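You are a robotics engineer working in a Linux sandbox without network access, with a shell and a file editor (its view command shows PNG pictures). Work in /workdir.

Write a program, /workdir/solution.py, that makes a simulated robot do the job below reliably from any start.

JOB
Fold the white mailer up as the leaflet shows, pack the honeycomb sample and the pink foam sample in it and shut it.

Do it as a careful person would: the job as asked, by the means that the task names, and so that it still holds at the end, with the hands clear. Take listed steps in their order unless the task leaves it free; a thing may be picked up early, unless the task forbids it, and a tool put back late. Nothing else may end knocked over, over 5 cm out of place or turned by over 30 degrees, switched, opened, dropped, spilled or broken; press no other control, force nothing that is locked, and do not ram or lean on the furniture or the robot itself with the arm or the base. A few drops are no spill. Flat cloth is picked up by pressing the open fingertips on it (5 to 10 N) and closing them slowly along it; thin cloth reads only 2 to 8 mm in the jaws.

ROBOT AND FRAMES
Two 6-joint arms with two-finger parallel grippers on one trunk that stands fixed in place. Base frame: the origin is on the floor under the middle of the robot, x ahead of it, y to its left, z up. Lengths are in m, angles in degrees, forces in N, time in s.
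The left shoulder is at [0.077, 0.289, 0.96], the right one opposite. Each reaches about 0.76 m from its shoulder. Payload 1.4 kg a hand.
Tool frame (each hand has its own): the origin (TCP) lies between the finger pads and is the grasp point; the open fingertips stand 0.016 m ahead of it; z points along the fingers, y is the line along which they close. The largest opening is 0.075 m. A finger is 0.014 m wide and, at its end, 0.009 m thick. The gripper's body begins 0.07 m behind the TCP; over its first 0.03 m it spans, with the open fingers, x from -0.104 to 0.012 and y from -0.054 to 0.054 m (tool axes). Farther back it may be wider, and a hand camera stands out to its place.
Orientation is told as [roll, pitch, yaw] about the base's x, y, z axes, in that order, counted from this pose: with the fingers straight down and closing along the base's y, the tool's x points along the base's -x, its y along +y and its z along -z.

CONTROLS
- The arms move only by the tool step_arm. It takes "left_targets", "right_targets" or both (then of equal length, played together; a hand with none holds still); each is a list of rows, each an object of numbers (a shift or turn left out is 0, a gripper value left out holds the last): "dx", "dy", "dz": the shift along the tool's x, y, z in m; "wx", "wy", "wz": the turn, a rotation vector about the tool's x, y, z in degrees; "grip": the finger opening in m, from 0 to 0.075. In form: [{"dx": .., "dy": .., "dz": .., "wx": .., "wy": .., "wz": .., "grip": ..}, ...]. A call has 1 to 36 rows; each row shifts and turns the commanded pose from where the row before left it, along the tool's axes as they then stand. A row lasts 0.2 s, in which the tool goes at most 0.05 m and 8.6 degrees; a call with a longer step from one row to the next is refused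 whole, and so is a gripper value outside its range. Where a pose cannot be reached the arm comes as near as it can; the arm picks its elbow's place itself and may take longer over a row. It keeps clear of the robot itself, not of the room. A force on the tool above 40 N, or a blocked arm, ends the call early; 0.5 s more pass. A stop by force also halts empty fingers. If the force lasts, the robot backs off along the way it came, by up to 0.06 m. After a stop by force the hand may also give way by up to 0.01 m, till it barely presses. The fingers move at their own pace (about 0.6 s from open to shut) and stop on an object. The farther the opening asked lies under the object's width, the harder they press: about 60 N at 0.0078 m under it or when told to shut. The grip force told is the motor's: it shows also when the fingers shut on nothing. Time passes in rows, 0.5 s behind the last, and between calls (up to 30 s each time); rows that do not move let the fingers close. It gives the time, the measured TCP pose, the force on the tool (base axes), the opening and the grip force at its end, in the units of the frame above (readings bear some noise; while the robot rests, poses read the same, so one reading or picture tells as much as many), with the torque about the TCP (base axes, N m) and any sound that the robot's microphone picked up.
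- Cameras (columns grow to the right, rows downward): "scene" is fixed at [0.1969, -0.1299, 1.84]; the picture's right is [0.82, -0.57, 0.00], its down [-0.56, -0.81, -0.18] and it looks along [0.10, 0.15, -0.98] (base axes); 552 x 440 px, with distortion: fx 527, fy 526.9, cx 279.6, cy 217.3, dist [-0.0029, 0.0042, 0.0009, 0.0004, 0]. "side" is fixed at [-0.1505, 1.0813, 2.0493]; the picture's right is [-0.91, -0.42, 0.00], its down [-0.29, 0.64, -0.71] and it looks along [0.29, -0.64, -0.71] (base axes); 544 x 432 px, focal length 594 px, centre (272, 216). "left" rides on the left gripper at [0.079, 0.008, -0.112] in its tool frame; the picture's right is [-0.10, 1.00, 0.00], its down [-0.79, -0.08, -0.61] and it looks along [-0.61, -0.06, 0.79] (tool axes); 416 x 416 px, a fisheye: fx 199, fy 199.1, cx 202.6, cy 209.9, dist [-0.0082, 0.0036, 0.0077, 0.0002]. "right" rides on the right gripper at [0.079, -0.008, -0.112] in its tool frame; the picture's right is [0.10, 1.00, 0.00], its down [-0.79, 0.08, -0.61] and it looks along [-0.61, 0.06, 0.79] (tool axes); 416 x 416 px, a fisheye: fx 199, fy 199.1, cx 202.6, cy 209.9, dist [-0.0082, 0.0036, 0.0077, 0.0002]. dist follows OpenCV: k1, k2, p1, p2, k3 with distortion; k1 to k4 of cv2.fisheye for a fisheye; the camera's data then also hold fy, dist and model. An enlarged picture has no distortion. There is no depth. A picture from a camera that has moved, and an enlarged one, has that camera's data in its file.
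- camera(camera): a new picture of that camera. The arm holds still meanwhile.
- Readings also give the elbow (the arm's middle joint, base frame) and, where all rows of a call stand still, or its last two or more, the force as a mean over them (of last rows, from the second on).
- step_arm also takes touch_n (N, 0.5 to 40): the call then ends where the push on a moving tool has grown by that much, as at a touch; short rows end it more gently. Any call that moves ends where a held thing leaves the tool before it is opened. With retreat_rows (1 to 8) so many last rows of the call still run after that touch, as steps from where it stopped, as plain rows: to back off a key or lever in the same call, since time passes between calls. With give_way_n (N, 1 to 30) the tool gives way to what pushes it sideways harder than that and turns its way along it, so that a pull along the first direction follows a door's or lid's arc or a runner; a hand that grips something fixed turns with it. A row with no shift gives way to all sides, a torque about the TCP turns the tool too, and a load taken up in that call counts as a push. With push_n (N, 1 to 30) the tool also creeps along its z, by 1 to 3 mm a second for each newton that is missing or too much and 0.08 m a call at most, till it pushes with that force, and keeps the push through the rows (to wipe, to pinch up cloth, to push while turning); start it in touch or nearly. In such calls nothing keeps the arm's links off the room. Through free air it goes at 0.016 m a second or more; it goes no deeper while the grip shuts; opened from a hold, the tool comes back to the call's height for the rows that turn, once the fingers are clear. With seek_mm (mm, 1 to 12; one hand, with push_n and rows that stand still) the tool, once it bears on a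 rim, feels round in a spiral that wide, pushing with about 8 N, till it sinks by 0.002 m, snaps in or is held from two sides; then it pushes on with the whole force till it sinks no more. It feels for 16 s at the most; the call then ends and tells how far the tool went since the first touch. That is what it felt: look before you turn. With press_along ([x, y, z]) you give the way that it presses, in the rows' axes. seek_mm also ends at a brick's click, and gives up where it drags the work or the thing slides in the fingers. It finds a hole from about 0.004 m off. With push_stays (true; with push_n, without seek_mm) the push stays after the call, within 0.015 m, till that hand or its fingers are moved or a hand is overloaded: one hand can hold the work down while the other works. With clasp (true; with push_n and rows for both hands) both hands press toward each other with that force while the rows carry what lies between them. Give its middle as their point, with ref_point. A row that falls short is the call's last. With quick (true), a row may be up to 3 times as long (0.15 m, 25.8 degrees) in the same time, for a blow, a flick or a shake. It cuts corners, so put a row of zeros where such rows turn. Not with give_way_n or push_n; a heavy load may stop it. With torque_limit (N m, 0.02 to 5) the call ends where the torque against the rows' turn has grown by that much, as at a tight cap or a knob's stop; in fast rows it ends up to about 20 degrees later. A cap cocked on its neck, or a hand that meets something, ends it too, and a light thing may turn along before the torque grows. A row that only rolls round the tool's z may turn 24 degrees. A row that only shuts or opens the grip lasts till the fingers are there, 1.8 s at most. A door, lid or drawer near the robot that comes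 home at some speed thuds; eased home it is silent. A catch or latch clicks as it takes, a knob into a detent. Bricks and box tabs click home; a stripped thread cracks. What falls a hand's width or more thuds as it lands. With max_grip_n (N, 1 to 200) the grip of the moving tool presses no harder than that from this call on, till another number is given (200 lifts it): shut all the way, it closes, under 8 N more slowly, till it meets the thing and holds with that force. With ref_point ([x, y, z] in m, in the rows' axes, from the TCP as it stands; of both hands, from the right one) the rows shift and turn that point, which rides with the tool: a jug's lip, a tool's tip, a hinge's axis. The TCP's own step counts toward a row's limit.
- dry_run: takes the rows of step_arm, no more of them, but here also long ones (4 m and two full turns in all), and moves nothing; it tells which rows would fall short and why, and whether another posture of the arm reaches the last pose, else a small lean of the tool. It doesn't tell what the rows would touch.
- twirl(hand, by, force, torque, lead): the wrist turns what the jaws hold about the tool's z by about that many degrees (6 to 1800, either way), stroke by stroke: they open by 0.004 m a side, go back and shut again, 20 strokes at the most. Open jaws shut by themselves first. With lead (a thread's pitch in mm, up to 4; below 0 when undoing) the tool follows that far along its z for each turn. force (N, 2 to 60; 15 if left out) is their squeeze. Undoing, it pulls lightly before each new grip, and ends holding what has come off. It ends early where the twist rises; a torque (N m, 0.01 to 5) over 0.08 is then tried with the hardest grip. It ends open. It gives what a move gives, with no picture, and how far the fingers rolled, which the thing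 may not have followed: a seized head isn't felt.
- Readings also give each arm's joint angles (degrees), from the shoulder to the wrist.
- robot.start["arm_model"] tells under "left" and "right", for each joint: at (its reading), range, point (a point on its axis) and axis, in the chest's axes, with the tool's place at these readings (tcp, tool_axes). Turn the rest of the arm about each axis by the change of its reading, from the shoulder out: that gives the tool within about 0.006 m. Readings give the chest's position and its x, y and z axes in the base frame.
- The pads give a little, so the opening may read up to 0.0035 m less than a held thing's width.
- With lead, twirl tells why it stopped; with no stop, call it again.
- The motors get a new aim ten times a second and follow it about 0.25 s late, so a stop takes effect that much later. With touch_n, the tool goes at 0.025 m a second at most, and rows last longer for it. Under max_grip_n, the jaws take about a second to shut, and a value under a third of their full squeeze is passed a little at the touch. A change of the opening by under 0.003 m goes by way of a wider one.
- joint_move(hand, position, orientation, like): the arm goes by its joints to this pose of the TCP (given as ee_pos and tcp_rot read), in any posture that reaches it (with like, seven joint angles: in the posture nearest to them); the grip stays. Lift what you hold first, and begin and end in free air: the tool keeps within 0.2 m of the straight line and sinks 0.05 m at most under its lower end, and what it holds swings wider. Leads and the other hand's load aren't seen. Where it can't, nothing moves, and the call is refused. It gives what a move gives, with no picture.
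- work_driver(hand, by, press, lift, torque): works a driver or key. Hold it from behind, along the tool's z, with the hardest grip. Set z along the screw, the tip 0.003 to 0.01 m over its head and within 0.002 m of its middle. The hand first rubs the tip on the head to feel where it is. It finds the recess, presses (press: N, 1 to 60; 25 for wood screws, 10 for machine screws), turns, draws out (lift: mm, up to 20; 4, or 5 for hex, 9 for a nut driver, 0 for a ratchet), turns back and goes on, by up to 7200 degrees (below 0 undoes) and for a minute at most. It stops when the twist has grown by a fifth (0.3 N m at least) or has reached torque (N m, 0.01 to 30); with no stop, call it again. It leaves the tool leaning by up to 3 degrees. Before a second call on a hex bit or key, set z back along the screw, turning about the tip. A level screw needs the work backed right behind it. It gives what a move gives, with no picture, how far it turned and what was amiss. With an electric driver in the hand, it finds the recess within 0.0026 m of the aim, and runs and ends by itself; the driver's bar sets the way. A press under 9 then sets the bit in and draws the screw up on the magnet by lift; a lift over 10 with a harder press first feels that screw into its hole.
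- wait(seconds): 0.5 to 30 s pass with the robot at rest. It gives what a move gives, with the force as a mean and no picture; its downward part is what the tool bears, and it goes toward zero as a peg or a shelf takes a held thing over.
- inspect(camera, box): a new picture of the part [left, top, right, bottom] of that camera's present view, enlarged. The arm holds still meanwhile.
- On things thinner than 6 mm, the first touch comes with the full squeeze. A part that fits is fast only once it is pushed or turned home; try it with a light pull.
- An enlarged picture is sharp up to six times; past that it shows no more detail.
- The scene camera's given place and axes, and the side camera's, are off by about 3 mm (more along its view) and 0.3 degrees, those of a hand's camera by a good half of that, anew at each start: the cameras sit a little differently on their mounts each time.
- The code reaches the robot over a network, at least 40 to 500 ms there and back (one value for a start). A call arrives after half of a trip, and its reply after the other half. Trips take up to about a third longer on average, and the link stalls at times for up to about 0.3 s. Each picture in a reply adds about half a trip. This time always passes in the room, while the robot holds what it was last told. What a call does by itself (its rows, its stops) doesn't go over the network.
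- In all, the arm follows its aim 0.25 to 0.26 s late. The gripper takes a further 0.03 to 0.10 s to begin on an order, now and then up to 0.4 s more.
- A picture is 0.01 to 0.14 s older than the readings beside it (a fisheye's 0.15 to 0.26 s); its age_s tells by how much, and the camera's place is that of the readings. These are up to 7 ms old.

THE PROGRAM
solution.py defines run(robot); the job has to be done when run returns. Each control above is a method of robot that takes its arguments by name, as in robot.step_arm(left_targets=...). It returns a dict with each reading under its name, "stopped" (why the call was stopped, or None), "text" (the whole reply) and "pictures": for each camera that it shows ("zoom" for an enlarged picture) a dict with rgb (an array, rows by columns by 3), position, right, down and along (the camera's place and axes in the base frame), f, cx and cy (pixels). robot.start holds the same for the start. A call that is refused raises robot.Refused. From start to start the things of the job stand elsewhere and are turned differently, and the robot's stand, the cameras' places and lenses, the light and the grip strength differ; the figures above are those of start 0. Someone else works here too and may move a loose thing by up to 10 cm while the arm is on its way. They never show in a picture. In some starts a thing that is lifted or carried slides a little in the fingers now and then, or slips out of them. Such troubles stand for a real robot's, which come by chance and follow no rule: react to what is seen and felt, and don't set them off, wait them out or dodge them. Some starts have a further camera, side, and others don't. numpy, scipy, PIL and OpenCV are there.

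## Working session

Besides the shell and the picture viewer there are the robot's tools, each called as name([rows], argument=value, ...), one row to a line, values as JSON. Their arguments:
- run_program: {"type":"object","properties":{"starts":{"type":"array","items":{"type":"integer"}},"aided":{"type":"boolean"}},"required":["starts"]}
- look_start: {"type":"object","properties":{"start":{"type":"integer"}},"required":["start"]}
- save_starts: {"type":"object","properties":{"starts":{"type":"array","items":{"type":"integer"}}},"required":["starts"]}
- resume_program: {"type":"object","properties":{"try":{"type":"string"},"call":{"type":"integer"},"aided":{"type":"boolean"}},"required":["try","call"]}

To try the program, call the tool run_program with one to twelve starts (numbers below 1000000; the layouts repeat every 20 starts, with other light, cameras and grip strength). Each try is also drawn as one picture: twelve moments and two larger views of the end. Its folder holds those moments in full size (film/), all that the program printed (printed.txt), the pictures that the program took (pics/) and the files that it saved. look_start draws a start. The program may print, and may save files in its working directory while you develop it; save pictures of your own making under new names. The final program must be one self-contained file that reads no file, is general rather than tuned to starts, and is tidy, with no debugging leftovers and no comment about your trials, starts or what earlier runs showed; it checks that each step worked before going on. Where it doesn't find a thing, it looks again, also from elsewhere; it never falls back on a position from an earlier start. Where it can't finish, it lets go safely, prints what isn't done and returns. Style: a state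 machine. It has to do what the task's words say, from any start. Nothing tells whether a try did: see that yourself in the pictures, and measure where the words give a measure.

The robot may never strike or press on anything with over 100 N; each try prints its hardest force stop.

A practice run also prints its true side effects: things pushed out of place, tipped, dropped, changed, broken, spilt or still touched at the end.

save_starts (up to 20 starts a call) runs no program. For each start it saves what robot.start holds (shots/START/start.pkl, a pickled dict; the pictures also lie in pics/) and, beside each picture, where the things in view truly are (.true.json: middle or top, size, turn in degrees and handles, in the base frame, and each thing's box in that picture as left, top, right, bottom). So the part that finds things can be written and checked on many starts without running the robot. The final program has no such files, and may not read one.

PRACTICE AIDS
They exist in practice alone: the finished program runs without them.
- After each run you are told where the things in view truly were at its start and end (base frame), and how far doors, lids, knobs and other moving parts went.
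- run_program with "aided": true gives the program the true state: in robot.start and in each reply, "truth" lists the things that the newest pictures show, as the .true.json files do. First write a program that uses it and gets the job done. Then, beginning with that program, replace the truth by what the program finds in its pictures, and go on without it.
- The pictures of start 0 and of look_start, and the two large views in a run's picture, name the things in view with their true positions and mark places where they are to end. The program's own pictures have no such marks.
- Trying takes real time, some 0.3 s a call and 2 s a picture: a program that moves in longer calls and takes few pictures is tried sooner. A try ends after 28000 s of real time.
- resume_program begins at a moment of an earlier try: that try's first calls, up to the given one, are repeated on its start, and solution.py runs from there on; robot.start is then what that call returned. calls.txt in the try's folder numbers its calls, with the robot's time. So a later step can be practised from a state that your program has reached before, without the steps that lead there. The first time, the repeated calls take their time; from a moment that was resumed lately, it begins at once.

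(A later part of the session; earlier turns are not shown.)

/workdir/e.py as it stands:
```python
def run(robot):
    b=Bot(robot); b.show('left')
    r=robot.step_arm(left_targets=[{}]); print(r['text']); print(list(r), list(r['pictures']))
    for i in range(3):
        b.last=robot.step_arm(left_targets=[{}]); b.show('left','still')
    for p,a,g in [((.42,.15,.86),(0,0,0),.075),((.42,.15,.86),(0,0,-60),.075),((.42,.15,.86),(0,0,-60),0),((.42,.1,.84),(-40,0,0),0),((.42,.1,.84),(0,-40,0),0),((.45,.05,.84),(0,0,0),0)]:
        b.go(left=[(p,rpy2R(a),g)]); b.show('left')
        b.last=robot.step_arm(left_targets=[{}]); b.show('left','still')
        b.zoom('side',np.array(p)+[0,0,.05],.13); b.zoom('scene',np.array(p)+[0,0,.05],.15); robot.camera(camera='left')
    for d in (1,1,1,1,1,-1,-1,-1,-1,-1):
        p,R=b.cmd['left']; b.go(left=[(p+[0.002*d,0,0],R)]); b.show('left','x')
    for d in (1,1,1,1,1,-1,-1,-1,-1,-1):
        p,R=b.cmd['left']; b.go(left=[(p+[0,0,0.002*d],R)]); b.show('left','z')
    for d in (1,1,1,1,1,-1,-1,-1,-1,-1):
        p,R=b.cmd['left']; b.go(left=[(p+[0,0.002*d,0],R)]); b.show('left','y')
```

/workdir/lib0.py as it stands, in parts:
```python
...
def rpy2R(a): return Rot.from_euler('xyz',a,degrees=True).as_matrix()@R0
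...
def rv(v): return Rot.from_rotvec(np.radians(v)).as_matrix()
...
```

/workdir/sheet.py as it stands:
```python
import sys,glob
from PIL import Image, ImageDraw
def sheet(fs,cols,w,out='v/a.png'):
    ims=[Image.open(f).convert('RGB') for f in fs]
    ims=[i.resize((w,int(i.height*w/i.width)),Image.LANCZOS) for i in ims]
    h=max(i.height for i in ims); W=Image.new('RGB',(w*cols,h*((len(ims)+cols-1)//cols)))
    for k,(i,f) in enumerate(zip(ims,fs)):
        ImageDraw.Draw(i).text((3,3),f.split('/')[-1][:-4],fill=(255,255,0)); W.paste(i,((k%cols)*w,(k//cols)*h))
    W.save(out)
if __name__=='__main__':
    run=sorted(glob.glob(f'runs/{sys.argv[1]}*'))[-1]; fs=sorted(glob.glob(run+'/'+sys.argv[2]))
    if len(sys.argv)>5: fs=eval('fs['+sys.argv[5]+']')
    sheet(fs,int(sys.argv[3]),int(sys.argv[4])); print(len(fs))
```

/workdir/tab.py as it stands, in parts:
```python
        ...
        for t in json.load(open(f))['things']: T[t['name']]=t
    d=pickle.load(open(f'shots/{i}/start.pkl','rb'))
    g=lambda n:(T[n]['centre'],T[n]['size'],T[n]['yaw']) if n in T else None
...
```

```bash
cd /workdir; head -c 9000 runs/004_start2/printed.txt | cut -c1-330; python3 sheet.py 004 'pics/0[0-9][0-9]_*.png' 6 330 4:
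```

```text
 left p [0.3647 0.463  0.9525] rpy [ 0.5 -0.6  0.6] err mm [0. 0. 0.] deg [0. 0. 0.] F [0.3, -0.7, 0.6] g 0.0752 q [-25.0, 24.6, 0.0, 80.8, 73.9, 90.2, -24.4]
time: 0.9
left_ee_pos: [0.3647, 0.4631, 0.9525]
left_tcp_rot: [0.5, -0.6, 0.6]
left_wrist_force: [1.1, 0.0, 0.4]
left_mean force: [-0.01, -0.27, 0.18]
left_moment: [-0.02, 0.02, 0.03]
left_grip_width: 0.0752
left_gripper_force: 0.1
left_joint angles: [-25.0, 24.6, 0.0, 80.8, 73.9, 90.2, -24.4]
left_elbow: [0.1786, 0.3547, 1.201]
right_ee_pos: [0.2244, -0.5016, 0.9795]
right_tcp_rot: [-0.1, 0.9, -0.6]
right_wrist_force: [0.3, -0.3, 0.2]
right_mean force: [-0.21, 0.01, 0.2]
right_moment: [0.03, 0.0, -0.03]
right_grip_width: 0.0752
right_gripper_force: 0.0
right_joint angles: [-43.7, 4.4, 0.0, 100.3, 75.9, 90.7, -43.1]
right_elbow: [0.0886, -0.3269, 1.2266]
left joints allow a turn about the tool's z of: [90.0, -150.0]
chest position: [0.0, 0.0001, 0.9603]
chest axes: [[1.0, 0.0, 0.0], [0.0, 1.0, 0.0], [0.0, 0.0, 1.0]]
['stopped', 'text', 'time', 'left_ee_pos', 'left_tcp_rot', 'left_wrist_force', 'left_mean force', 'left_moment', 'left_grip_width', 'left_gripper_force', 'left_joint angles', 'left_elbow', 'right_ee_pos', 'right_tcp_rot', 'right_wrist_force', 'right_mean force', 'right_moment', 'right_grip_width', 'right_gripper_force', 'right_j
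still left p [0.3647 0.4631 0.9525] rpy [ 0.5 -0.6  0.6] err mm [0.  0.1 0. ] deg [0. 0. 0.] F [-0.8, 0.4, 0.6] g 0.0752 q [-25.0, 24.6, 0.0, 80.8, 73.9, 90.2, -24.4]
still left p [0.3647 0.4631 0.9525] rpy [ 0.5 -0.6  0.6] err mm [0.  0.1 0. ] deg [0. 0. 0.] F [1.0, -0.1, 0.1] g 0.0752 q [-25.0, 24.6, 0.0, 80.8, 73.9, 90.2, -24.4]
still left p [0.3647 0.4631 0.9525] rpy [ 0.5 -0.6  0.6] err mm [0.  0.1 0. ] deg [0. 0. 0.] F [-0.2, -0.4, 0.3] g 0.0752 q [-25.0, 24.6, 0.0, 80.8, 73.9, 90.2, -24.4]
 left p [0.4143 0.1518 0.863 ] rpy [-0.1  0.2 -1. ] err mm [-5.7  1.8  3. ] deg [-0.1  0.2 -1. ] F [-3.8, 1.8, -0.3] g 0.0752 q [20.5, 37.9, 0.0, 80.8, 61.4, 89.9, 19.5]
still left p [0.4147 0.1508 0.8631] rpy [-0.1  0.1 -0.4] err mm [-5.3  0.8  3.1] deg [-0.1  0.1 -0.4] F [-4.2, 0.3, -0.5] g 0.0752 q [20.5, 37.9, 0.0, 80.7, 61.4, 89.9, 20.1]
 left p [0.4183 0.1522 0.8576] rpy [ -0.5   0.5 -57.7] err mm [-1.7  2.2 -2.4] deg [0.2 0.7 2.3] F [2.9, 0.1, -0.1] g 0.0752 q [25.8, 38.5, 0.0, 81.1, 61.0, 89.8, -31.9]
still left p [0.4197 0.1524 0.8575] rpy [ -0.4   0.3 -59.1] err mm [-0.3  2.4 -2.5] deg [0.1 0.5 0.9] F [3.3, -0.8, 0.2] g 0.0752 q [25.8, 38.5, 0.0, 81.1, 60.8, 89.8, -33.3]
 left p [0.4197 0.1524 0.8574] rpy [ -0.4   0.3 -59.4] err mm [-0.3  2.4 -2.6] deg [0.1 0.5 0.6] F [2.2, -0.3, 0.0] g 0.0 q [25.8, 38.5, 0.0, 81.2, 60.8, 89.8, -33.6]
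still left p [0.4196 0.1524 0.8574] rpy [ -0.4   0.3 -59.4] err mm [-0.4  2.4 -2.6] deg [0.1 0.5 0.6] F [1.7, -1.0, -0.2] g 0.0 q [25.8, 38.5, 0.0, 81.2, 60.8, 89.8, -33.6]
 left p [0.4133 0.1039 0.8293] rpy [-37.6   1.4  -1.8] err mm [ -6.7   3.9 -10.7] deg [ 2.4  1.4 -1.8] F [4.4, -0.7, -1.5] g 0.0 q [13.4, 39.8, 0.0, 94.9, 37.8, 53.0, 14.5]
still left p [0.4174 0.1005 0.8304] rpy [-38.6   1.   -0.7] err mm [-2.6  0.5 -9.6] deg [ 1.4  1.  -0.7] F [3.6, -0.7, -0.4] g 0.0 q [13.4, 39.8, 0.0, 95.1, 36.2, 52.3, 16.1]
 left p [0.4151 0.0956 0.8318] rpy [ -0.3 -37.1  -1.6] err mm [-4.9 -4.4 -8.2] deg [-0.2  2.9 -1.8] F [3.0, -1.4, 0.4] g 0.0 q [34.8, 20.7, 0.0, 120.7, 6.2, 109.0, 27.5]
still left p [0.4187 0.0995 0.8332] rpy [  1.  -38.5  -1.2] err mm [-1.3 -0.5 -6.8] deg [ 0.8  1.5 -0.6] F [3.1, -2.1, -1.6] g 0.0 q [34.9, 20.6, 0.0, 120.8, 5.6, 111.1, 27.7]
 left p [0.4637 0.0444 0.8452] rpy [-1.  -4.4 -0.1] err mm [13.7 -5.6  5.2] deg [-1.  -4.4 -0.1] F [-3.9, 1.3, 0.5] g 0.0 q [30.2, 58.7, 0.0, 47.2, 69.9, 91.4, 30.0]
still left p [0.4532 0.0482 0.8464] rpy [-0.2 -1.7 -0.1] err mm [ 3.2 -1.8  6.4] deg [-0.2 -1.7 -0.1] F [-3.7, 1.9, 0.5] g 0.0 q [30.2, 58.7, 0.0, 47.2, 72.5, 90.7, 30.0]
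x left p [0.453  0.0485 0.8463] rpy [ 0.  -1.5 -0.1] err mm [ 1.  -1.5  6.3] deg [-0.  -1.5 -0.1] F [-6.9, 3.8, -1.2] g 0.0 q [30.2, 59.1, 0.0, 46.5, 73.1, 90.7, 30.0]
x left p [0.4543 0.0481 0.8461] rpy [ 0.  -1.5 -0.1] err mm [ 0.3 -1.9  6.1] deg [-0.  -1.5 -0.1] F [-6.2, 3.7, 0.0] g 0.0 q [30.1, 59.7, 0.0, 45.4, 73.7, 90.7, 30.0]
x left p [0.457  0.0471 0.8464] rpy [ 0.  -1.4  0. ] err mm [ 1.  -2.9  6.4] deg [ 0.  -1.4  0. ] F [-5.9, 2.9, -0.6] g 0.0 q [30.1, 61.1, 0.0, 42.6, 75.1, 90.7, 30.0]
x left p [0.4578 0.0481 0.847 ] rpy [ 0.1 -1.2  0.1] err mm [-0.2 -1.9  7. ] deg [ 0.1 -1.2  0.1] F [-7.1, 4.4, -1.0] g 0.0 q [29.9, 61.6, 0.0, 41.6, 75.8, 90.7, 30.0]
x left p [0.4616 0.0476 0.8472] rpy [ 0.  -1.4  0. ] err mm [ 1.6 -2.4  7.2] deg [ 0.  -1.4  0. ] F [-8.3, 3.0, -0.1] g 0.0 q [29.8, 62.9, 0.0, 39.0, 76.9, 90.7, 29.8]
x left p [0.4607 0.0481 0.8474] rpy [ 0.1 -1.2  0. ] err mm [ 2.7 -1.9  7.4] deg [ 0.1 -1.2  0. ] F [-2.9, 1.0, 0.1] g 0.0 q [29.7, 62.7, 0.0, 39.3, 77.0, 90.7, 29.8]
x left p [0.4582 0.0496 0.8452] rpy [ 0.4 -0.7  0. ] err mm [ 2.2 -0.4  5.2] deg [ 0.4 -0.7  0. ] F [1.8, -1.6, 2.4] g 0.0 q [29.8, 62.5, 0.0, 40.4, 76.7, 90.7, 29.8]
x left p [0.4535 0.0517 0.8393] rpy [0.9 0.2 0. ] err mm [-0.5  1.7 -0.7] deg [ 0.9  0.2 -0. ] F [2.5, -1.6, -0.3] g 0.0 q [29.8, 62.2, 0.0, 42.3, 76.1, 90.7, 29.8]
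x left p [0.451  0.0528 0.835 ] rpy [ 1.2  0.7 -0.1] err mm [-1.   2.8 -5. ] deg [ 1.2  0.7 -0.1] F [4.9, -3.6, 0.5] g 0.0 q [29.9, 62.1, 0.0, 43.7, 75.4, 90.7, 29.8]
x left p [0.4471 0.0545 0.8296] rpy [ 1.6  1.4 -0.1] err mm [ -2.9   4.5 -10.4] deg [ 1.6  1.4 -0.1] F [5.9, -3.7, 0.6] g 0.0 q [29.9, 61.9, 0.0, 45.4, 74.6, 90.7, 29.8]
z left p [0.4478 0.0534 0.8296] rpy [ 1.5  1.2 -0.2] err mm [ -2.2   3.4 -12.4] deg [ 1.5  1.2 -0.2] F [2.9, -2.4, 0.0] g 0.0 q [30.0, 61.9, 0.0, 45.4, 74.5, 90.7, 29.8]
z left p [0.4476 0.0532 0.8298] rpy [ 1.5  1.2 -0.2] err mm [ -2.4   3.2 -14.2] deg [ 1.5  1.2 -0.2] F [2.3, -2.0, -0.4] g 0.0 q [30.0, 61.9, 0.0, 45.3, 74.5, 90.7, 29.8]
z left p [0.4474 0.0532 0.83  ] rpy [ 1.5  1.3 -0.2] err mm [ -2.6   3.2 -16. ] deg [ 1.5  1.3 -0.2] F [1.4, -0.9, -1.1] g 0.0 q [30.0, 61.9, 0.0, 45.3, 74.6, 90.7, 29.8]
z left p [0.4471 0.0541 0.83  ] rpy [ 1.6  1.4 -0.1] err mm [ -2.9   4.1 -18. ] deg [ 1.6  1.4 -0.1] F [1.3, -0.2, -0.9] g 0.0 q [29.9, 61.9, 0.0, 45.2, 74.8, 90.7, 29.8]
z left p [0.4464 0.0539 0.8321] rpy [ 1.7  1.6 -0.2] err mm [ -3.6   3.9 -17.9] deg [ 1.7  1.6 -0.2] F [0.3, 0.8, -1.8] g 0.0 q [30.0, 62.0, 0.0, 44.7, 75.5, 90.7, 29.8]
z left p [0.4463 0.0538 0.8323] rpy [ 1.7  1.6 -0.2] err mm [ -3.7   3.8 -15.7] deg [ 1.7  1.6 -0.2] F [0.1, -0.6, -2.6] g 0.0 q [30.0, 62.0, 0.0, 44.7, 75.5, 90.7, 29.8]
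z left p [0.4477 0.0533 0.8332] rpy [ 1.5  1.3 -0.2] err mm [ -2.3   3.3 -12.8] deg [ 1.5  1.3 -0.2] F [-0.6, 0.4, -1.4] g 0.0 q [30.0, 62.0, 0.0, 44.3, 75.5, 90.7, 29.8]
z left p [0.448  0.0535 0.8333] rpy [ 1.5  1.2 -0.1] err mm [ -2.    3.5 -10.7] deg [ 1.5  1.2 -0.1] F [1.3, -0.7, -1.0] g 0.0 q [29.9, 62.0, 0.0, 44.4, 75.4, 90.7, 29.8]
z left p [0.4482 0.0536 0.8333] rpy [ 1.4  1.2 -0.1] err mm [-1.8  3.6 -8.7] deg [ 1.4  1.2 -0.1] F [2.0, -1.4, -0.8] g 0.0 q [29.9, 61.9, 0.0, 44.5, 75.4, 90.7, 29.8]
z left p [0.4492 0.0532 0.8328] rpy [ 1.3  0.9 -0.1] err mm [-0.8  3.2 -7.2] deg [ 1.3  0.9 -0.1] F [4.7, -3.4, -0.6] g 0.0 q [29.9, 61.8, 0.0, 44.7, 74.9, 90.7, 29.8]
y left p [0.4479 0.0548 0.8305] rpy [1.5 1.3 0. ] err mm [-2.1  2.8 -9.5] deg [ 1.5  1.3 -0. ] F [7.0, -3.5, 0.6] g 0.0 q [29.8, 61.8, 0.0, 45.5, 74.6, 90.7, 29.8]
y left p [0.4474 0.0558 0.8287] rpy [1.5 1.4 0. ] err mm [ -2.6   1.8 -11.3] deg [ 1.5  1.4 -0. ] F [6.7, -3.3, 0.2] g 0.0 q [29.8, 61.7, 0.0, 46.0, 74.2, 90.7, 29.8]
y left p [0.4465 0.0563 0.8281] rpy [1.6 1.4 0. ] err mm [ -3.5   0.3 -11.9] deg [ 1.6  1.4 -0. ] F [6.5, -4.0, -0.4] g 0.0 q [29.7, 61.2, 0.0, 47.0, 73.7, 90.7, 29.8]
y left p [0.4468 0.0577 0.8276] rpy [1.6 1.4 0. ] err mm [ -3.2  -0.3 -12.4] deg [ 1.6  1.4 -0. ] F [7.3, -3.7, 0.3] g 0.0 q [29.6, 61.2, 0.0, 47.3, 73.5, 90.7, 29.6]
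y left p [0.4459 0.0599 0.8277] rpy [1.6 1.5 0. ] err mm [ -4.1  -0.1 -12.3] deg [ 1.6  1.5 -0. ] F [6.4, -3.9, -0.6] g 0.0 q [29.4, 60.6, 0.0, 48.4, 73.0, 90.7, 29.4]
y left p [0.4462 0.0597 0.8277] rpy [1.5 1.4 0. ] err mm [ -3.8   1.7 -12.3] deg [ 1.5  1.4 -0. ] F [4.0, -2.2, -1.9] g 0.0 q [29.4, 60.6, 0.0, 48.4, 73.0, 90.7, 29.4]
y left p [0.4461 0.0595 0.8278] rpy [1.5 1.4 0. ] err mm [ -3.9   3.5 -12.2] deg [ 1.5  1.4 -0. ] F [4.4, -2.7, -0.9] g 0.0 q [29.4, 60.6, 0.0, 48.4, 73.0, 90.6, 29.4]
y left p [0.4467 0.0579 0.8285] rpy [ 1.4  1.2 -0.1] err mm [ -3.3   3.9 -11.5] deg [ 1.4  1.2 -0.1] F [-0.4, 0.6, -1.6] g 0.0 q [29.5, 60.7, 0.0, 47.9, 73.2, 90.6, 29.4]
y left p [0.448  0.0568 0.8302] rpy [ 1.3  0.9 -0.2] err mm [-2.   4.8 -9.8] deg [ 1.3  0.9 -0.2] F [-3.0, 2.0, -1.7] g 0.0 q [29.6, 60.8, 0.0, 47.4, 73.3, 90.6, 29.4]
y left p [0.4507 0.0545 0.8338] rpy [ 0.9  0.3 -0.2] err mm [ 0.7  4.5 -6.2] deg [ 0.9  0.3 -0.2] F
18
```

View /workdir/v/a.png

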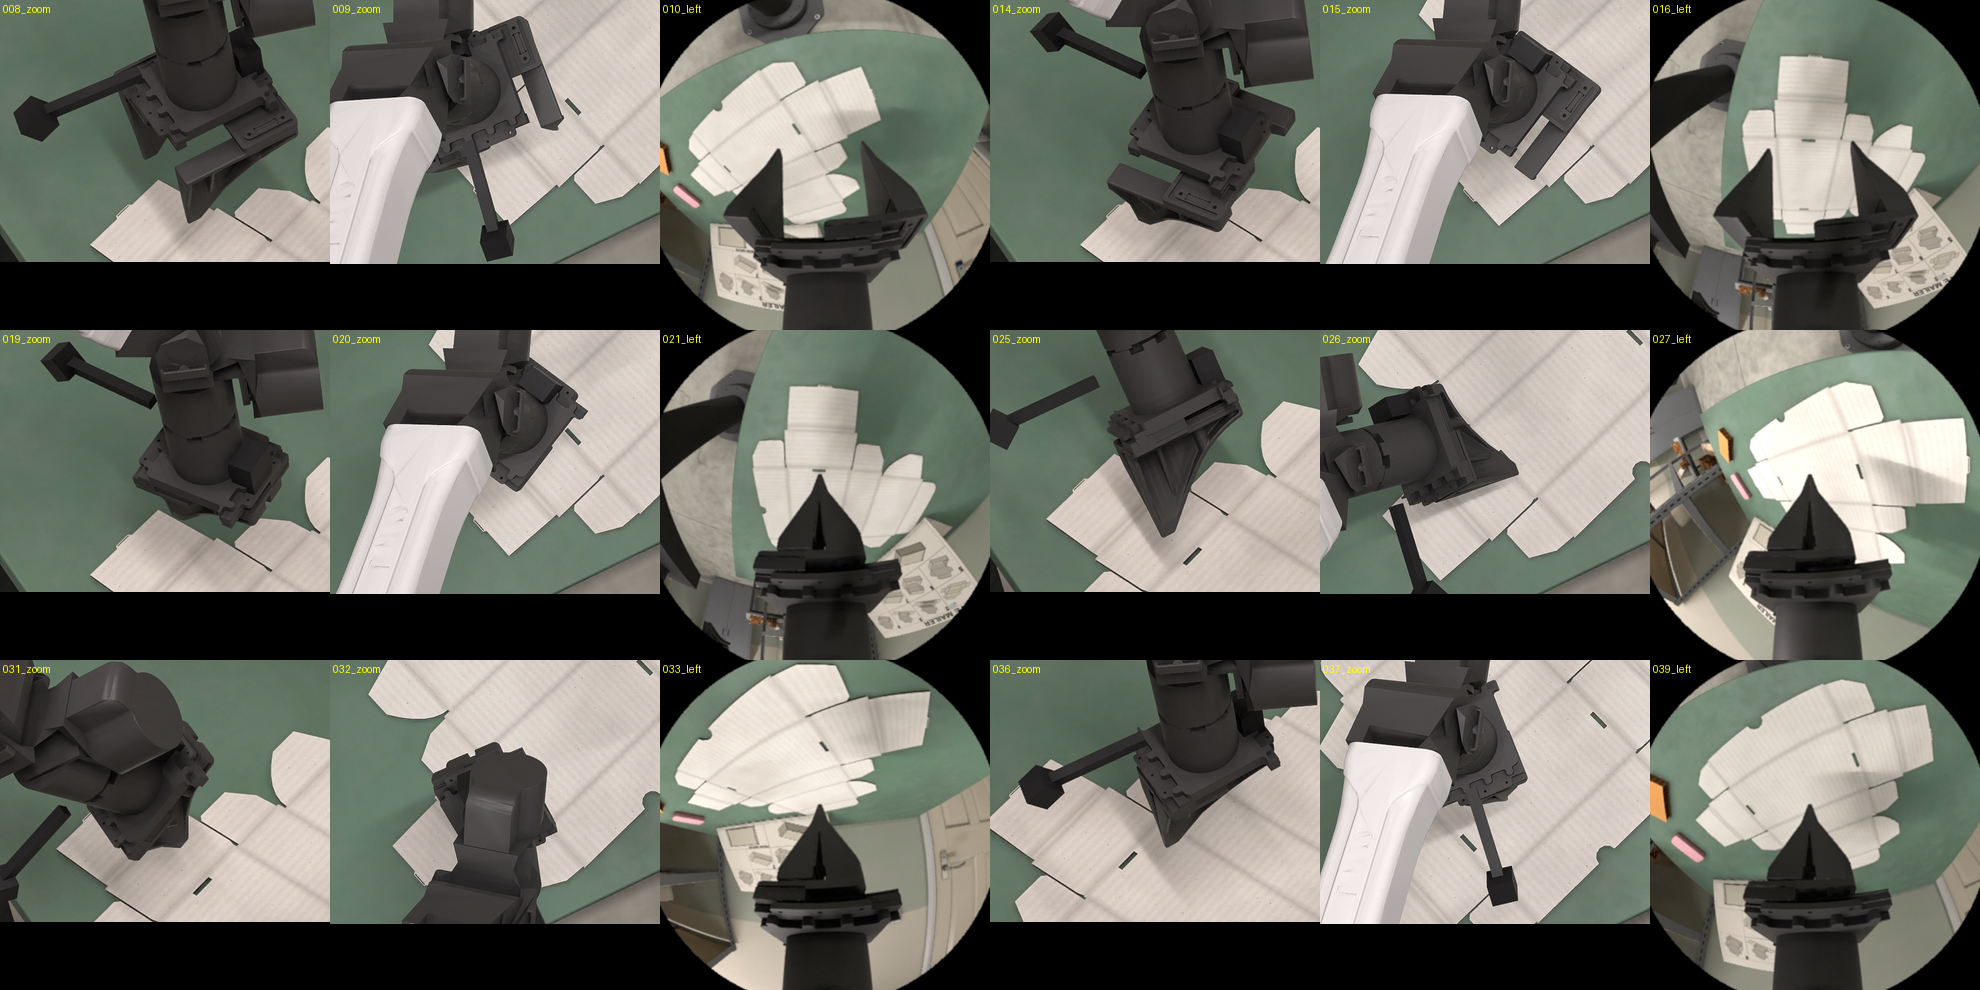

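```bash
cd /workdir
cat > vis0.py <<'E'
HALF=[(0,-99.7),(6,-101.3),(9.5,-105),(11,-110.7),(96.2,-110.7),(96.2,-108.8),(118,-107),(143,-92.7),(143,-59),(139,-54.8),(138,-53.9),(158.7,-53.2),(158.7,-49),(222,-46),(222,-10),(224.7,-8),(224.7,8),(222,10),(222,46),(158.7,49),(158.7,53.2),(138,53.9),(139,55),(143,59),(143,93),(118,107.5),(96,109),(96,115),(104,118),(113,124),(122,133),(130,145),(137.3,156.5),(137.3,187.3),(88,204.5),(88,211.5),(82.8,211.5),(82.8,243),(81.5,251),(76.5,258),(69,263),(61,264.5),(0,264.5)]
OUT=np.array(HALF+[(-u,v) for u,v in HALF[-2:0:-1]])/1000
def samples(poly,step,minlen=0.008):
    P=[];N=[]
    for a,b in zip(poly,np.roll(poly,-1,0)):
        L=np.linalg.norm(b-a)
        if L<minlen: continue
        n=max(1,int(L/step)); t=(b-a)/L
        for i in range(n): P.append(a+(b-a)*(i+.5)/n); N.append([t[1],-t[0]])
    return np.array(P),np.array(N)
def project(c,P,pos=None,Rc=None):
    if pos is None: pos=np.array(c['position']); Rc=camR(c)
    q=(P-pos)@Rc
    if c.get('model')=='fisheye':
        r=np.hypot(q[...,0],q[...,1])+1e-12; t=np.arctan2(r,q[...,2]); k=c['dist']; t2=t*t
        s=t*(1+t2*(k[0]+t2*(k[1]+t2*(k[2]+t2*k[3]))))/r; x=q[...,0]*s; y=q[...,1]*s
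    else:
        z=np.maximum(q[...,2],1e-6); x=q[...,0]/z; y=q[...,1]/z
        if c.get('dist') is not None:
            k=c['dist']; r2=x*x+y*y; s=1+r2*(k[0]+r2*(k[1]+r2*k[4]))
            x,y=x*s+2*k[2]*x*y+k[3]*(r2+2*x*x),y*s+k[2]*(r2+2*y*y)+2*k[3]*x*y
    return np.stack([x*c['f']+c['cx'],y*c.get('fy',c['f'])+c['cy']],-1)
def camR(c):
    u,_,vt=np.linalg.svd(np.array([c['right'],c['down'],c['along']]).T); return u@vt
def classes(rgb):
    im=rgb.astype(np.float32)+1; R,G,B=im[...,0],im[...,1],im[...,2]
    gr=np.log(G/R); lum=np.log(G)
    m=(gr>0.13)&(G>40)&(G>B*0.95)
    g0=np.median(gr[m]); l0=np.median(lum[m])
    w=(lum>l0+0.35)&(np.abs(np.log(B/G))<0.3)&(gr>-0.2); gw=np.median(gr[w]); lw=np.median(lum[w])
    t=np.clip((gr-gw)/(g0-gw),0,1)
    table=np.clip(t*3-1,0,1)*np.clip((lum-l0+1.0)*3,0,1)
    card=np.clip(2-t*3,0,1)*np.clip((lum-l0)*5,0,1)
    return card,table,R
def samp(im,xy): return cv2.remap(im,xy[...,0].astype(np.float32),xy[...,1].astype(np.float32),cv2.INTER_LINEAR,borderValue=0)
def fit_cam(c,P,N,pos,Rc,ranges=(25,18,12,8,5,3,3,2.5)):
    card,table,R=classes(c['rgb']); pos0=pos.copy()
    for rg in ranges:
        out=((pos-P)*N).sum(1)>0; Q=P.copy(); Q[out,2]-=0.0028
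        x=project(c,Q,pos,Rc); T=np.cross([0,0,1.],N); t=project(c,Q+T*1e-3,pos,Rc)-x; n=np.stack([t[:,1],-t[:,0]],1); n/=np.linalg.norm(n,axis=1)[:,None]
        n*=np.sign(((project(c,Q+N*1e-3,pos,Rc)-x)*n).sum(1))[:,None]
        Q[out,2]+=0.0014; x=project(c,Q,pos,Rc)
        s=np.arange(-rg,rg+.01,.5); X=x[:,None]+s[None,:,None]*n[:,None]; nn=n[:,None]
        gr=samp(R,X-nn*.75)-samp(R,X+nn*.75)
        sc=samp(card,X-nn*2.5)*samp(table,X+nn*2.5)*gr
        k=np.clip((sc*np.exp(-.5*(s/rg)**2)).argmax(1),1,len(s)-2); i=np.arange(len(x)); ok=sc[i,k]>8
        a,b,d=gr[i,k-1],gr[i,k],gr[i,k+1]; off=s[k]+.5*np.clip((a-d)/(2*(a-2*b+d)-1e-6),-1,1)
        J=np.zeros((len(x),6))
        for j in range(6):
            e=np.zeros(6); e[j]=1e-4
            J[:,j]=((project(c,Q,pos+e[:3],Rot.from_rotvec(e[3:]).as_matrix()@Rc)-x)*n).sum(1)/1e-4
        d=np.zeros(6); sg=max(rg/5,.5)
        for it in range(6):
            r=off-J@d; w=ok/(1+(r/sg)**2)**(1 if it<3 else 2)
            H=J.T@(J*w[:,None])/sg**2+np.diag([1/.01**2]*3+[1/.1**2]*3)
            d=np.linalg.solve(H,J.T@(w*off)/sg**2)
        pos=pos+d[:3]; Rc=Rot.from_rotvec(d[3:]).as_matrix()@Rc
    good=ok&(np.abs(r)<1)
    return pos,Rc,int(good.sum()),float(np.sqrt(np.mean(r[good]**2))),np.sqrt(np.diag(np.linalg.inv(H))),(x+n*off[:,None])[good]
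def blank_pts(cx,cy,yaw):
    P,N=samples(OUT,0.005); Rb=rv([0,0,yaw])
    return np.c_[P,np.zeros(len(P))]@Rb.T+[cx,cy,0.7428],np.c_[N,np.zeros(len(N))]@Rb.T
E
cat > t1.py <<'E'
exec(open('lib0.py').read()); exec(open('vis0.py').read())
import json,glob
def load(f):
    c=json.load(open(f[:-3]+'json')); c['rgb']=cv2.imread(f)[...,::-1].copy(); return c
P,N=blank_pts(.472,.02,-71); ims=[]
off=np.array([0.079,0.008,-0.112]); M=camR(dict(right=[-.10,1,0],down=[-.79,-.08,-.61],along=[-.61,-.06,.79]))
for f in sorted(glob.glob('runs/004_start2/pics/*left.png')):
    c=load(f); p0=np.array(c['position']); Rr=camR(c)
    pos,Rc,n,rms,sd,X=fit_cam(c,P,N,p0,Rr)
    tcp=lambda p,R:p-R@M.T@off
    print(f[-12:],n,round(rms,2),'dcam',((pos-p0)*1000).round(1),'dtcp',((tcp(pos,Rc)-tcp(p0,Rr))*1000).round(1),'drot',np.degrees(Rot.from_matrix(Rc@Rr.T).as_rotvec()).round(2),'tool',np.degrees(Rot.from_matrix(M@Rr.T@Rc@M.T).as_rotvec()).round(2),(sd[:3]*1000).round(2))
    im=cv2.resize(c['rgb'][...,::-1],None,fx=1.5,fy=1.5)
    for x in project(c,P,pos,Rc): cv2.circle(im,tuple(((x+.5)*1.5).astype(int)),1,(0,0,255),-1)
    ims.append(im)
cv2.imwrite('v/a.png',np.vstack([np.hstack(ims[1:4]),np.hstack(ims[4:7])]))
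E
python3 t1.py; ls runs/004_start2/pics | head -30; cat runs/004_start2/calls.txt | head -30
```

```text
000_left.png 192 0.13 dcam [-0.9  8.  -5.4] dtcp [ 2.9  8.9 -2.6] drot [ 2.3  -2.12 -2.44] tool [-2.25 -2.17  2.44] [0.84 0.65 1.09]
010_left.png 230 0.18 dcam [-2.7  1.1 -6.7] dtcp [ 3.5 -1.3 -1.9] drot [ 0.52 -3.46 -2.42] tool [-0.54 -3.45  2.43] [0.3  0.34 0.39]
016_left.png 188 0.18 dcam [-0.5 -4.2 -3.3] dtcp [ 3.6 -5.3 -1.4] drot [ 0.16 -3.58 -2.24] tool [-3.15 -1.69  2.24] [0.35 0.29 0.33]
021_left.png 194 0.16 dcam [-0.4 -4.5 -3.4] dtcp [ 3.7 -5.3 -1.6] drot [ 0.26 -3.57 -2.26] tool [-3.21 -1.58  2.25] [0.33 0.37 0.32]
027_left.png 200 0.25 dcam [-3.5 -3.6 -9. ] dtcp [ 0.2 -4.3 -4.8] drot [ 1.31 -4.36 -1.87] tool [-1.38 -2.25  4.16] [0.28 0.24 0.33]
033_left.png 257 0.2 dcam [-1.  -0.7  0.7] dtcp [ 0.7 -2.8  7.8] drot [ 0.78 -3.13 -1.12] tool [ 0.05 -3.13  1.35] [0.1  0.23 0.24]
039_left.png 234 0.18 dcam [-4.  -2.2 -7. ] dtcp [ 2.2 -5.7 -1.8] drot [ 0.24 -3.57 -2.59] tool [-0.16 -3.56  2.61] [0.29 0.39 0.23]
000_left.json
000_left.png
000_right.json
000_right.png
000_scene.json
000_scene.png
000_side.json
000_side.png
008_zoom.json
008_zoom.png
009_zoom.json
009_zoom.png
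010_left.json
010_left.png
014_zoom.json
014_zoom.png
015_zoom.json
015_zoom.png
016_left.json
016_left.png
019_zoom.json
019_zoom.png
020_zoom.json
020_zoom.png
021_left.json
021_left.png
025_zoom.json
025_zoom.png
026_zoom.json
026_zoom.png
1 0.9 s step_arm
2 1.9 s step_arm
3 3.0 s step_arm
4 4.0 s step_arm
5 7.2 s step_arm
6 8.2 s step_arm
7 8.5 s inspect
8 9.0 s inspect
9 9.4 s camera
10 12.0 s step_arm
11 13.0 s step_arm
12 13.3 s inspect
13 13.8 s inspect
14 14.3 s camera
15 15.8 s step_arm
16 16.9 s step_arm
17 17.2 s inspect
18 17.6 s inspect
19 18.1 s camera
20 20.9 s step_arm
21 21.9 s step_arm
22 22.2 s inspect
23 22.7 s inspect
24 23.1 s camera
25 25.5 s step_arm
26 26.5 s step_arm
27 26.8 s inspect
28 27.3 s inspect
29 27.8 s camera
30 29.9 s step_arm
```

View /workdir/v/a.png

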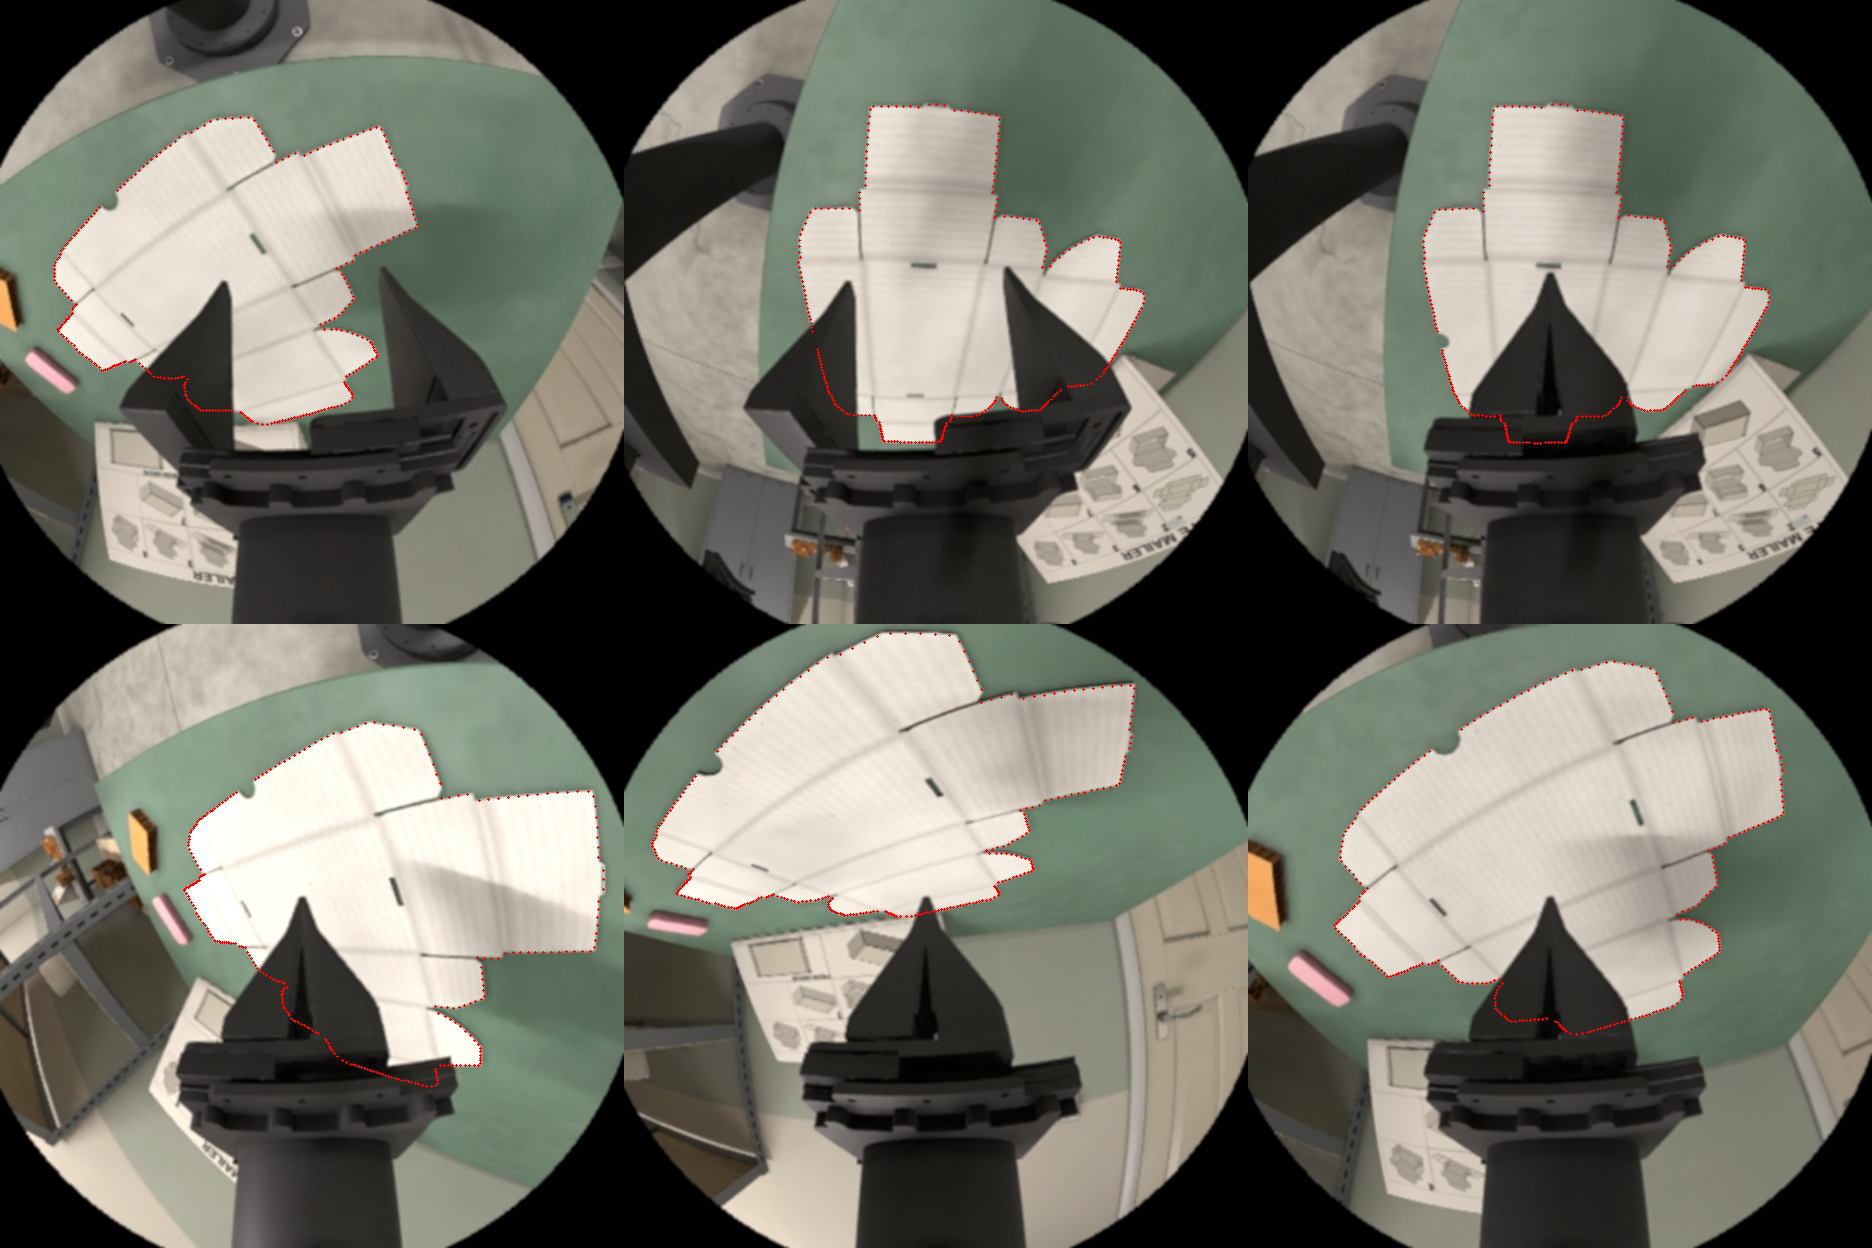

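```bash
cd /workdir; cat > t2.py <<'E'
exec(open('lib0.py').read()); exec(open('vis0.py').read())
import json,glob
xs=np.arange(0.95,-0.05,-0.0028); ys=np.arange(0.65,-0.6,-0.0028)
P=np.stack(np.broadcast_arrays(xs[:,None],ys[None,:],0.74),-1); ims=[]
for i in range(20):
    d=pickle.load(open(f'shots/{i}/start.pkl','rb')); c=d['pictures']['scene']
    im=samp(c['rgb'][...,::-1].copy(),project(c,P))
    for x in np.arange(0,1,.2): im[np.abs(xs-x).argmin(),::4]=(0,255,255)
    for y in np.arange(-.4,.7,.2): im[::4,np.abs(ys-y).argmin()]=(0,255,255)
    cv2.putText(im,str(i),(5,25),0,1,(0,0,255),2); ims.append(im)
cv2.imwrite('v/a.png',np.vstack([np.hstack(ims[k:k+4]) for k in range(0,20,4)]))
E
python3 t2.py
cat > kin0.py <<'E'
JI=[0,1,3,4,5,6]
def axrot(a,t):
    K=np.array([[0,-a[2],a[1]],[a[2],0,-a[0]],[-a[1],a[0],0]]); return np.eye(3)+np.sin(t)*K+(1-np.cos(t))*K@K
class Kin:
    def __init__(s,start,h):
        m=start['arm_model'][h]; C=np.array(start['chest axes']).T; o=np.array(start['chest position'])
        s.q0=np.radians(m['at'])[JI]; s.lim=np.radians(m['range'])[JI]
        s.pt=np.array(m['point'])[JI]@C.T+o; a=np.array(m['axis'])[JI]@C.T; s.ax=a/np.linalg.norm(a,axis=1)[:,None]
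        s.p0=C@m['tcp']+o; u,_,vt=np.linalg.svd(C@np.array(m['tool_axes']).T); s.R0=u@vt
    def fk(s,q,full=False):
        R=np.eye(3); t=np.zeros(3); pts=np.zeros((6,3)); axs=np.zeros((6,3))
        for j in range(6):
            pts[j]=R@s.pt[j]+t; axs[j]=R@s.ax[j]; R=R@axrot(s.ax[j],q[j]-s.q0[j]); t=pts[j]-R@s.pt[j]
        p=R@s.p0+t; R=R@s.R0
        if full: return p,R,np.vstack([np.cross(axs,p-pts).T,axs.T]),pts
        return p,R
    def ik(s,p,R,q,n=30):
        q=np.array(q,float)
        for i in range(n):
            pq,Rq,J,_=s.fk(q,True); e=np.r_[p-pq,Rot.from_matrix(R@Rq.T).as_rotvec()*.2]; J[3:]*=.2
            if np.linalg.norm(e)<2e-5: break
            d=J.T@np.linalg.solve(J@J.T+1e-5*np.eye(6),e); q=np.clip(q+d*min(1,.4/np.abs(d).max()),s.lim[:,0],s.lim[:,1])
        return q,np.linalg.norm(e)
E
cat > t3.py <<'E'
exec(open('lib0.py').read()); exec(open('kin0.py').read())
import re
d=pickle.load(open('shots/2/start.pkl','rb')); K=Kin(d,'left')
for l in open('runs/004_start2/printed.txt').read().split('\n')[20:42:2]:
    m=re.search(r'p \[(.*?)\] rpy \[(.*?)\].*q \[(.*?)\]',l)
    if m:
        p=np.array(m[1].split(),float); R=rpy2R(np.array(m[2].split(),float)); q=np.radians(eval(m[3]))[JI]
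        pp,RR=K.fk(q); print(((pp-p)*1000).round(1),np.degrees(Rot.from_matrix(RR@R.T).as_rotvec()).round(2))
print(K.fk(np.radians([0,0,90,0,90,0]),True))
E
python3 t3.py
```

```text
[-0.  -0.2 -0.1] [-0.03  0.04 -0.  ]
[-0.  -0.2 -0.1] [-0.03  0.04 -0.  ]
[0.2 0.2 0.7] [-0.   -0.06  0.  ]
[ 0.4 -0.2  0.5] [-0.06 -0.05  0.  ]
[0.2 0.2 0.2] [-0.02  0.04  0.  ]
[-0.2  0.   0. ] [ 0.02  0.08 -0.02]
[-0.1  0.3  0.6] [ 0.02 -0.   -0.03]
[-0.3  0.2  0.1] [ 0.   -0.03 -0.09]
[-0.3  0.6  0.2] [0.   0.11 0.01]
(array([0.5653, 0.3001, 1.2403]), array([[ 0.    ,  0.0001,  1.    ],
       [-0.    ,  1.    , -0.0001],
       [-1.    , -0.    ,  0.    ]]), array([[ 0.    ,  0.28  ,  0.016 , -0.044 , -0.    , -0.    ],
       [-0.5053, -0.    , -0.    ,  0.    ,  0.1663, -0.044 ],
       [ 0.    , -0.4853, -0.4853, -0.2403, -0.    , -0.0001],
       [ 0.    ,  0.    ,  0.    ,  0.    ,  0.0001, -1.    ],
       [ 0.    ,  1.    ,  1.    ,  1.    ,  0.    ,  0.0001],
       [-1.    ,  0.    , -0.    , -0.    ,  1.    , -0.    ]]), array([[0.06  , 0.3001, 0.9194],
       [0.08  , 0.3001, 0.9603],
       [0.08  , 0.3001, 1.2243],
       [0.325 , 0.3001, 1.2843],
       [0.3989, 0.3001, 1.3238],
       [0.4343, 0.3001, 1.2842]]))
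```

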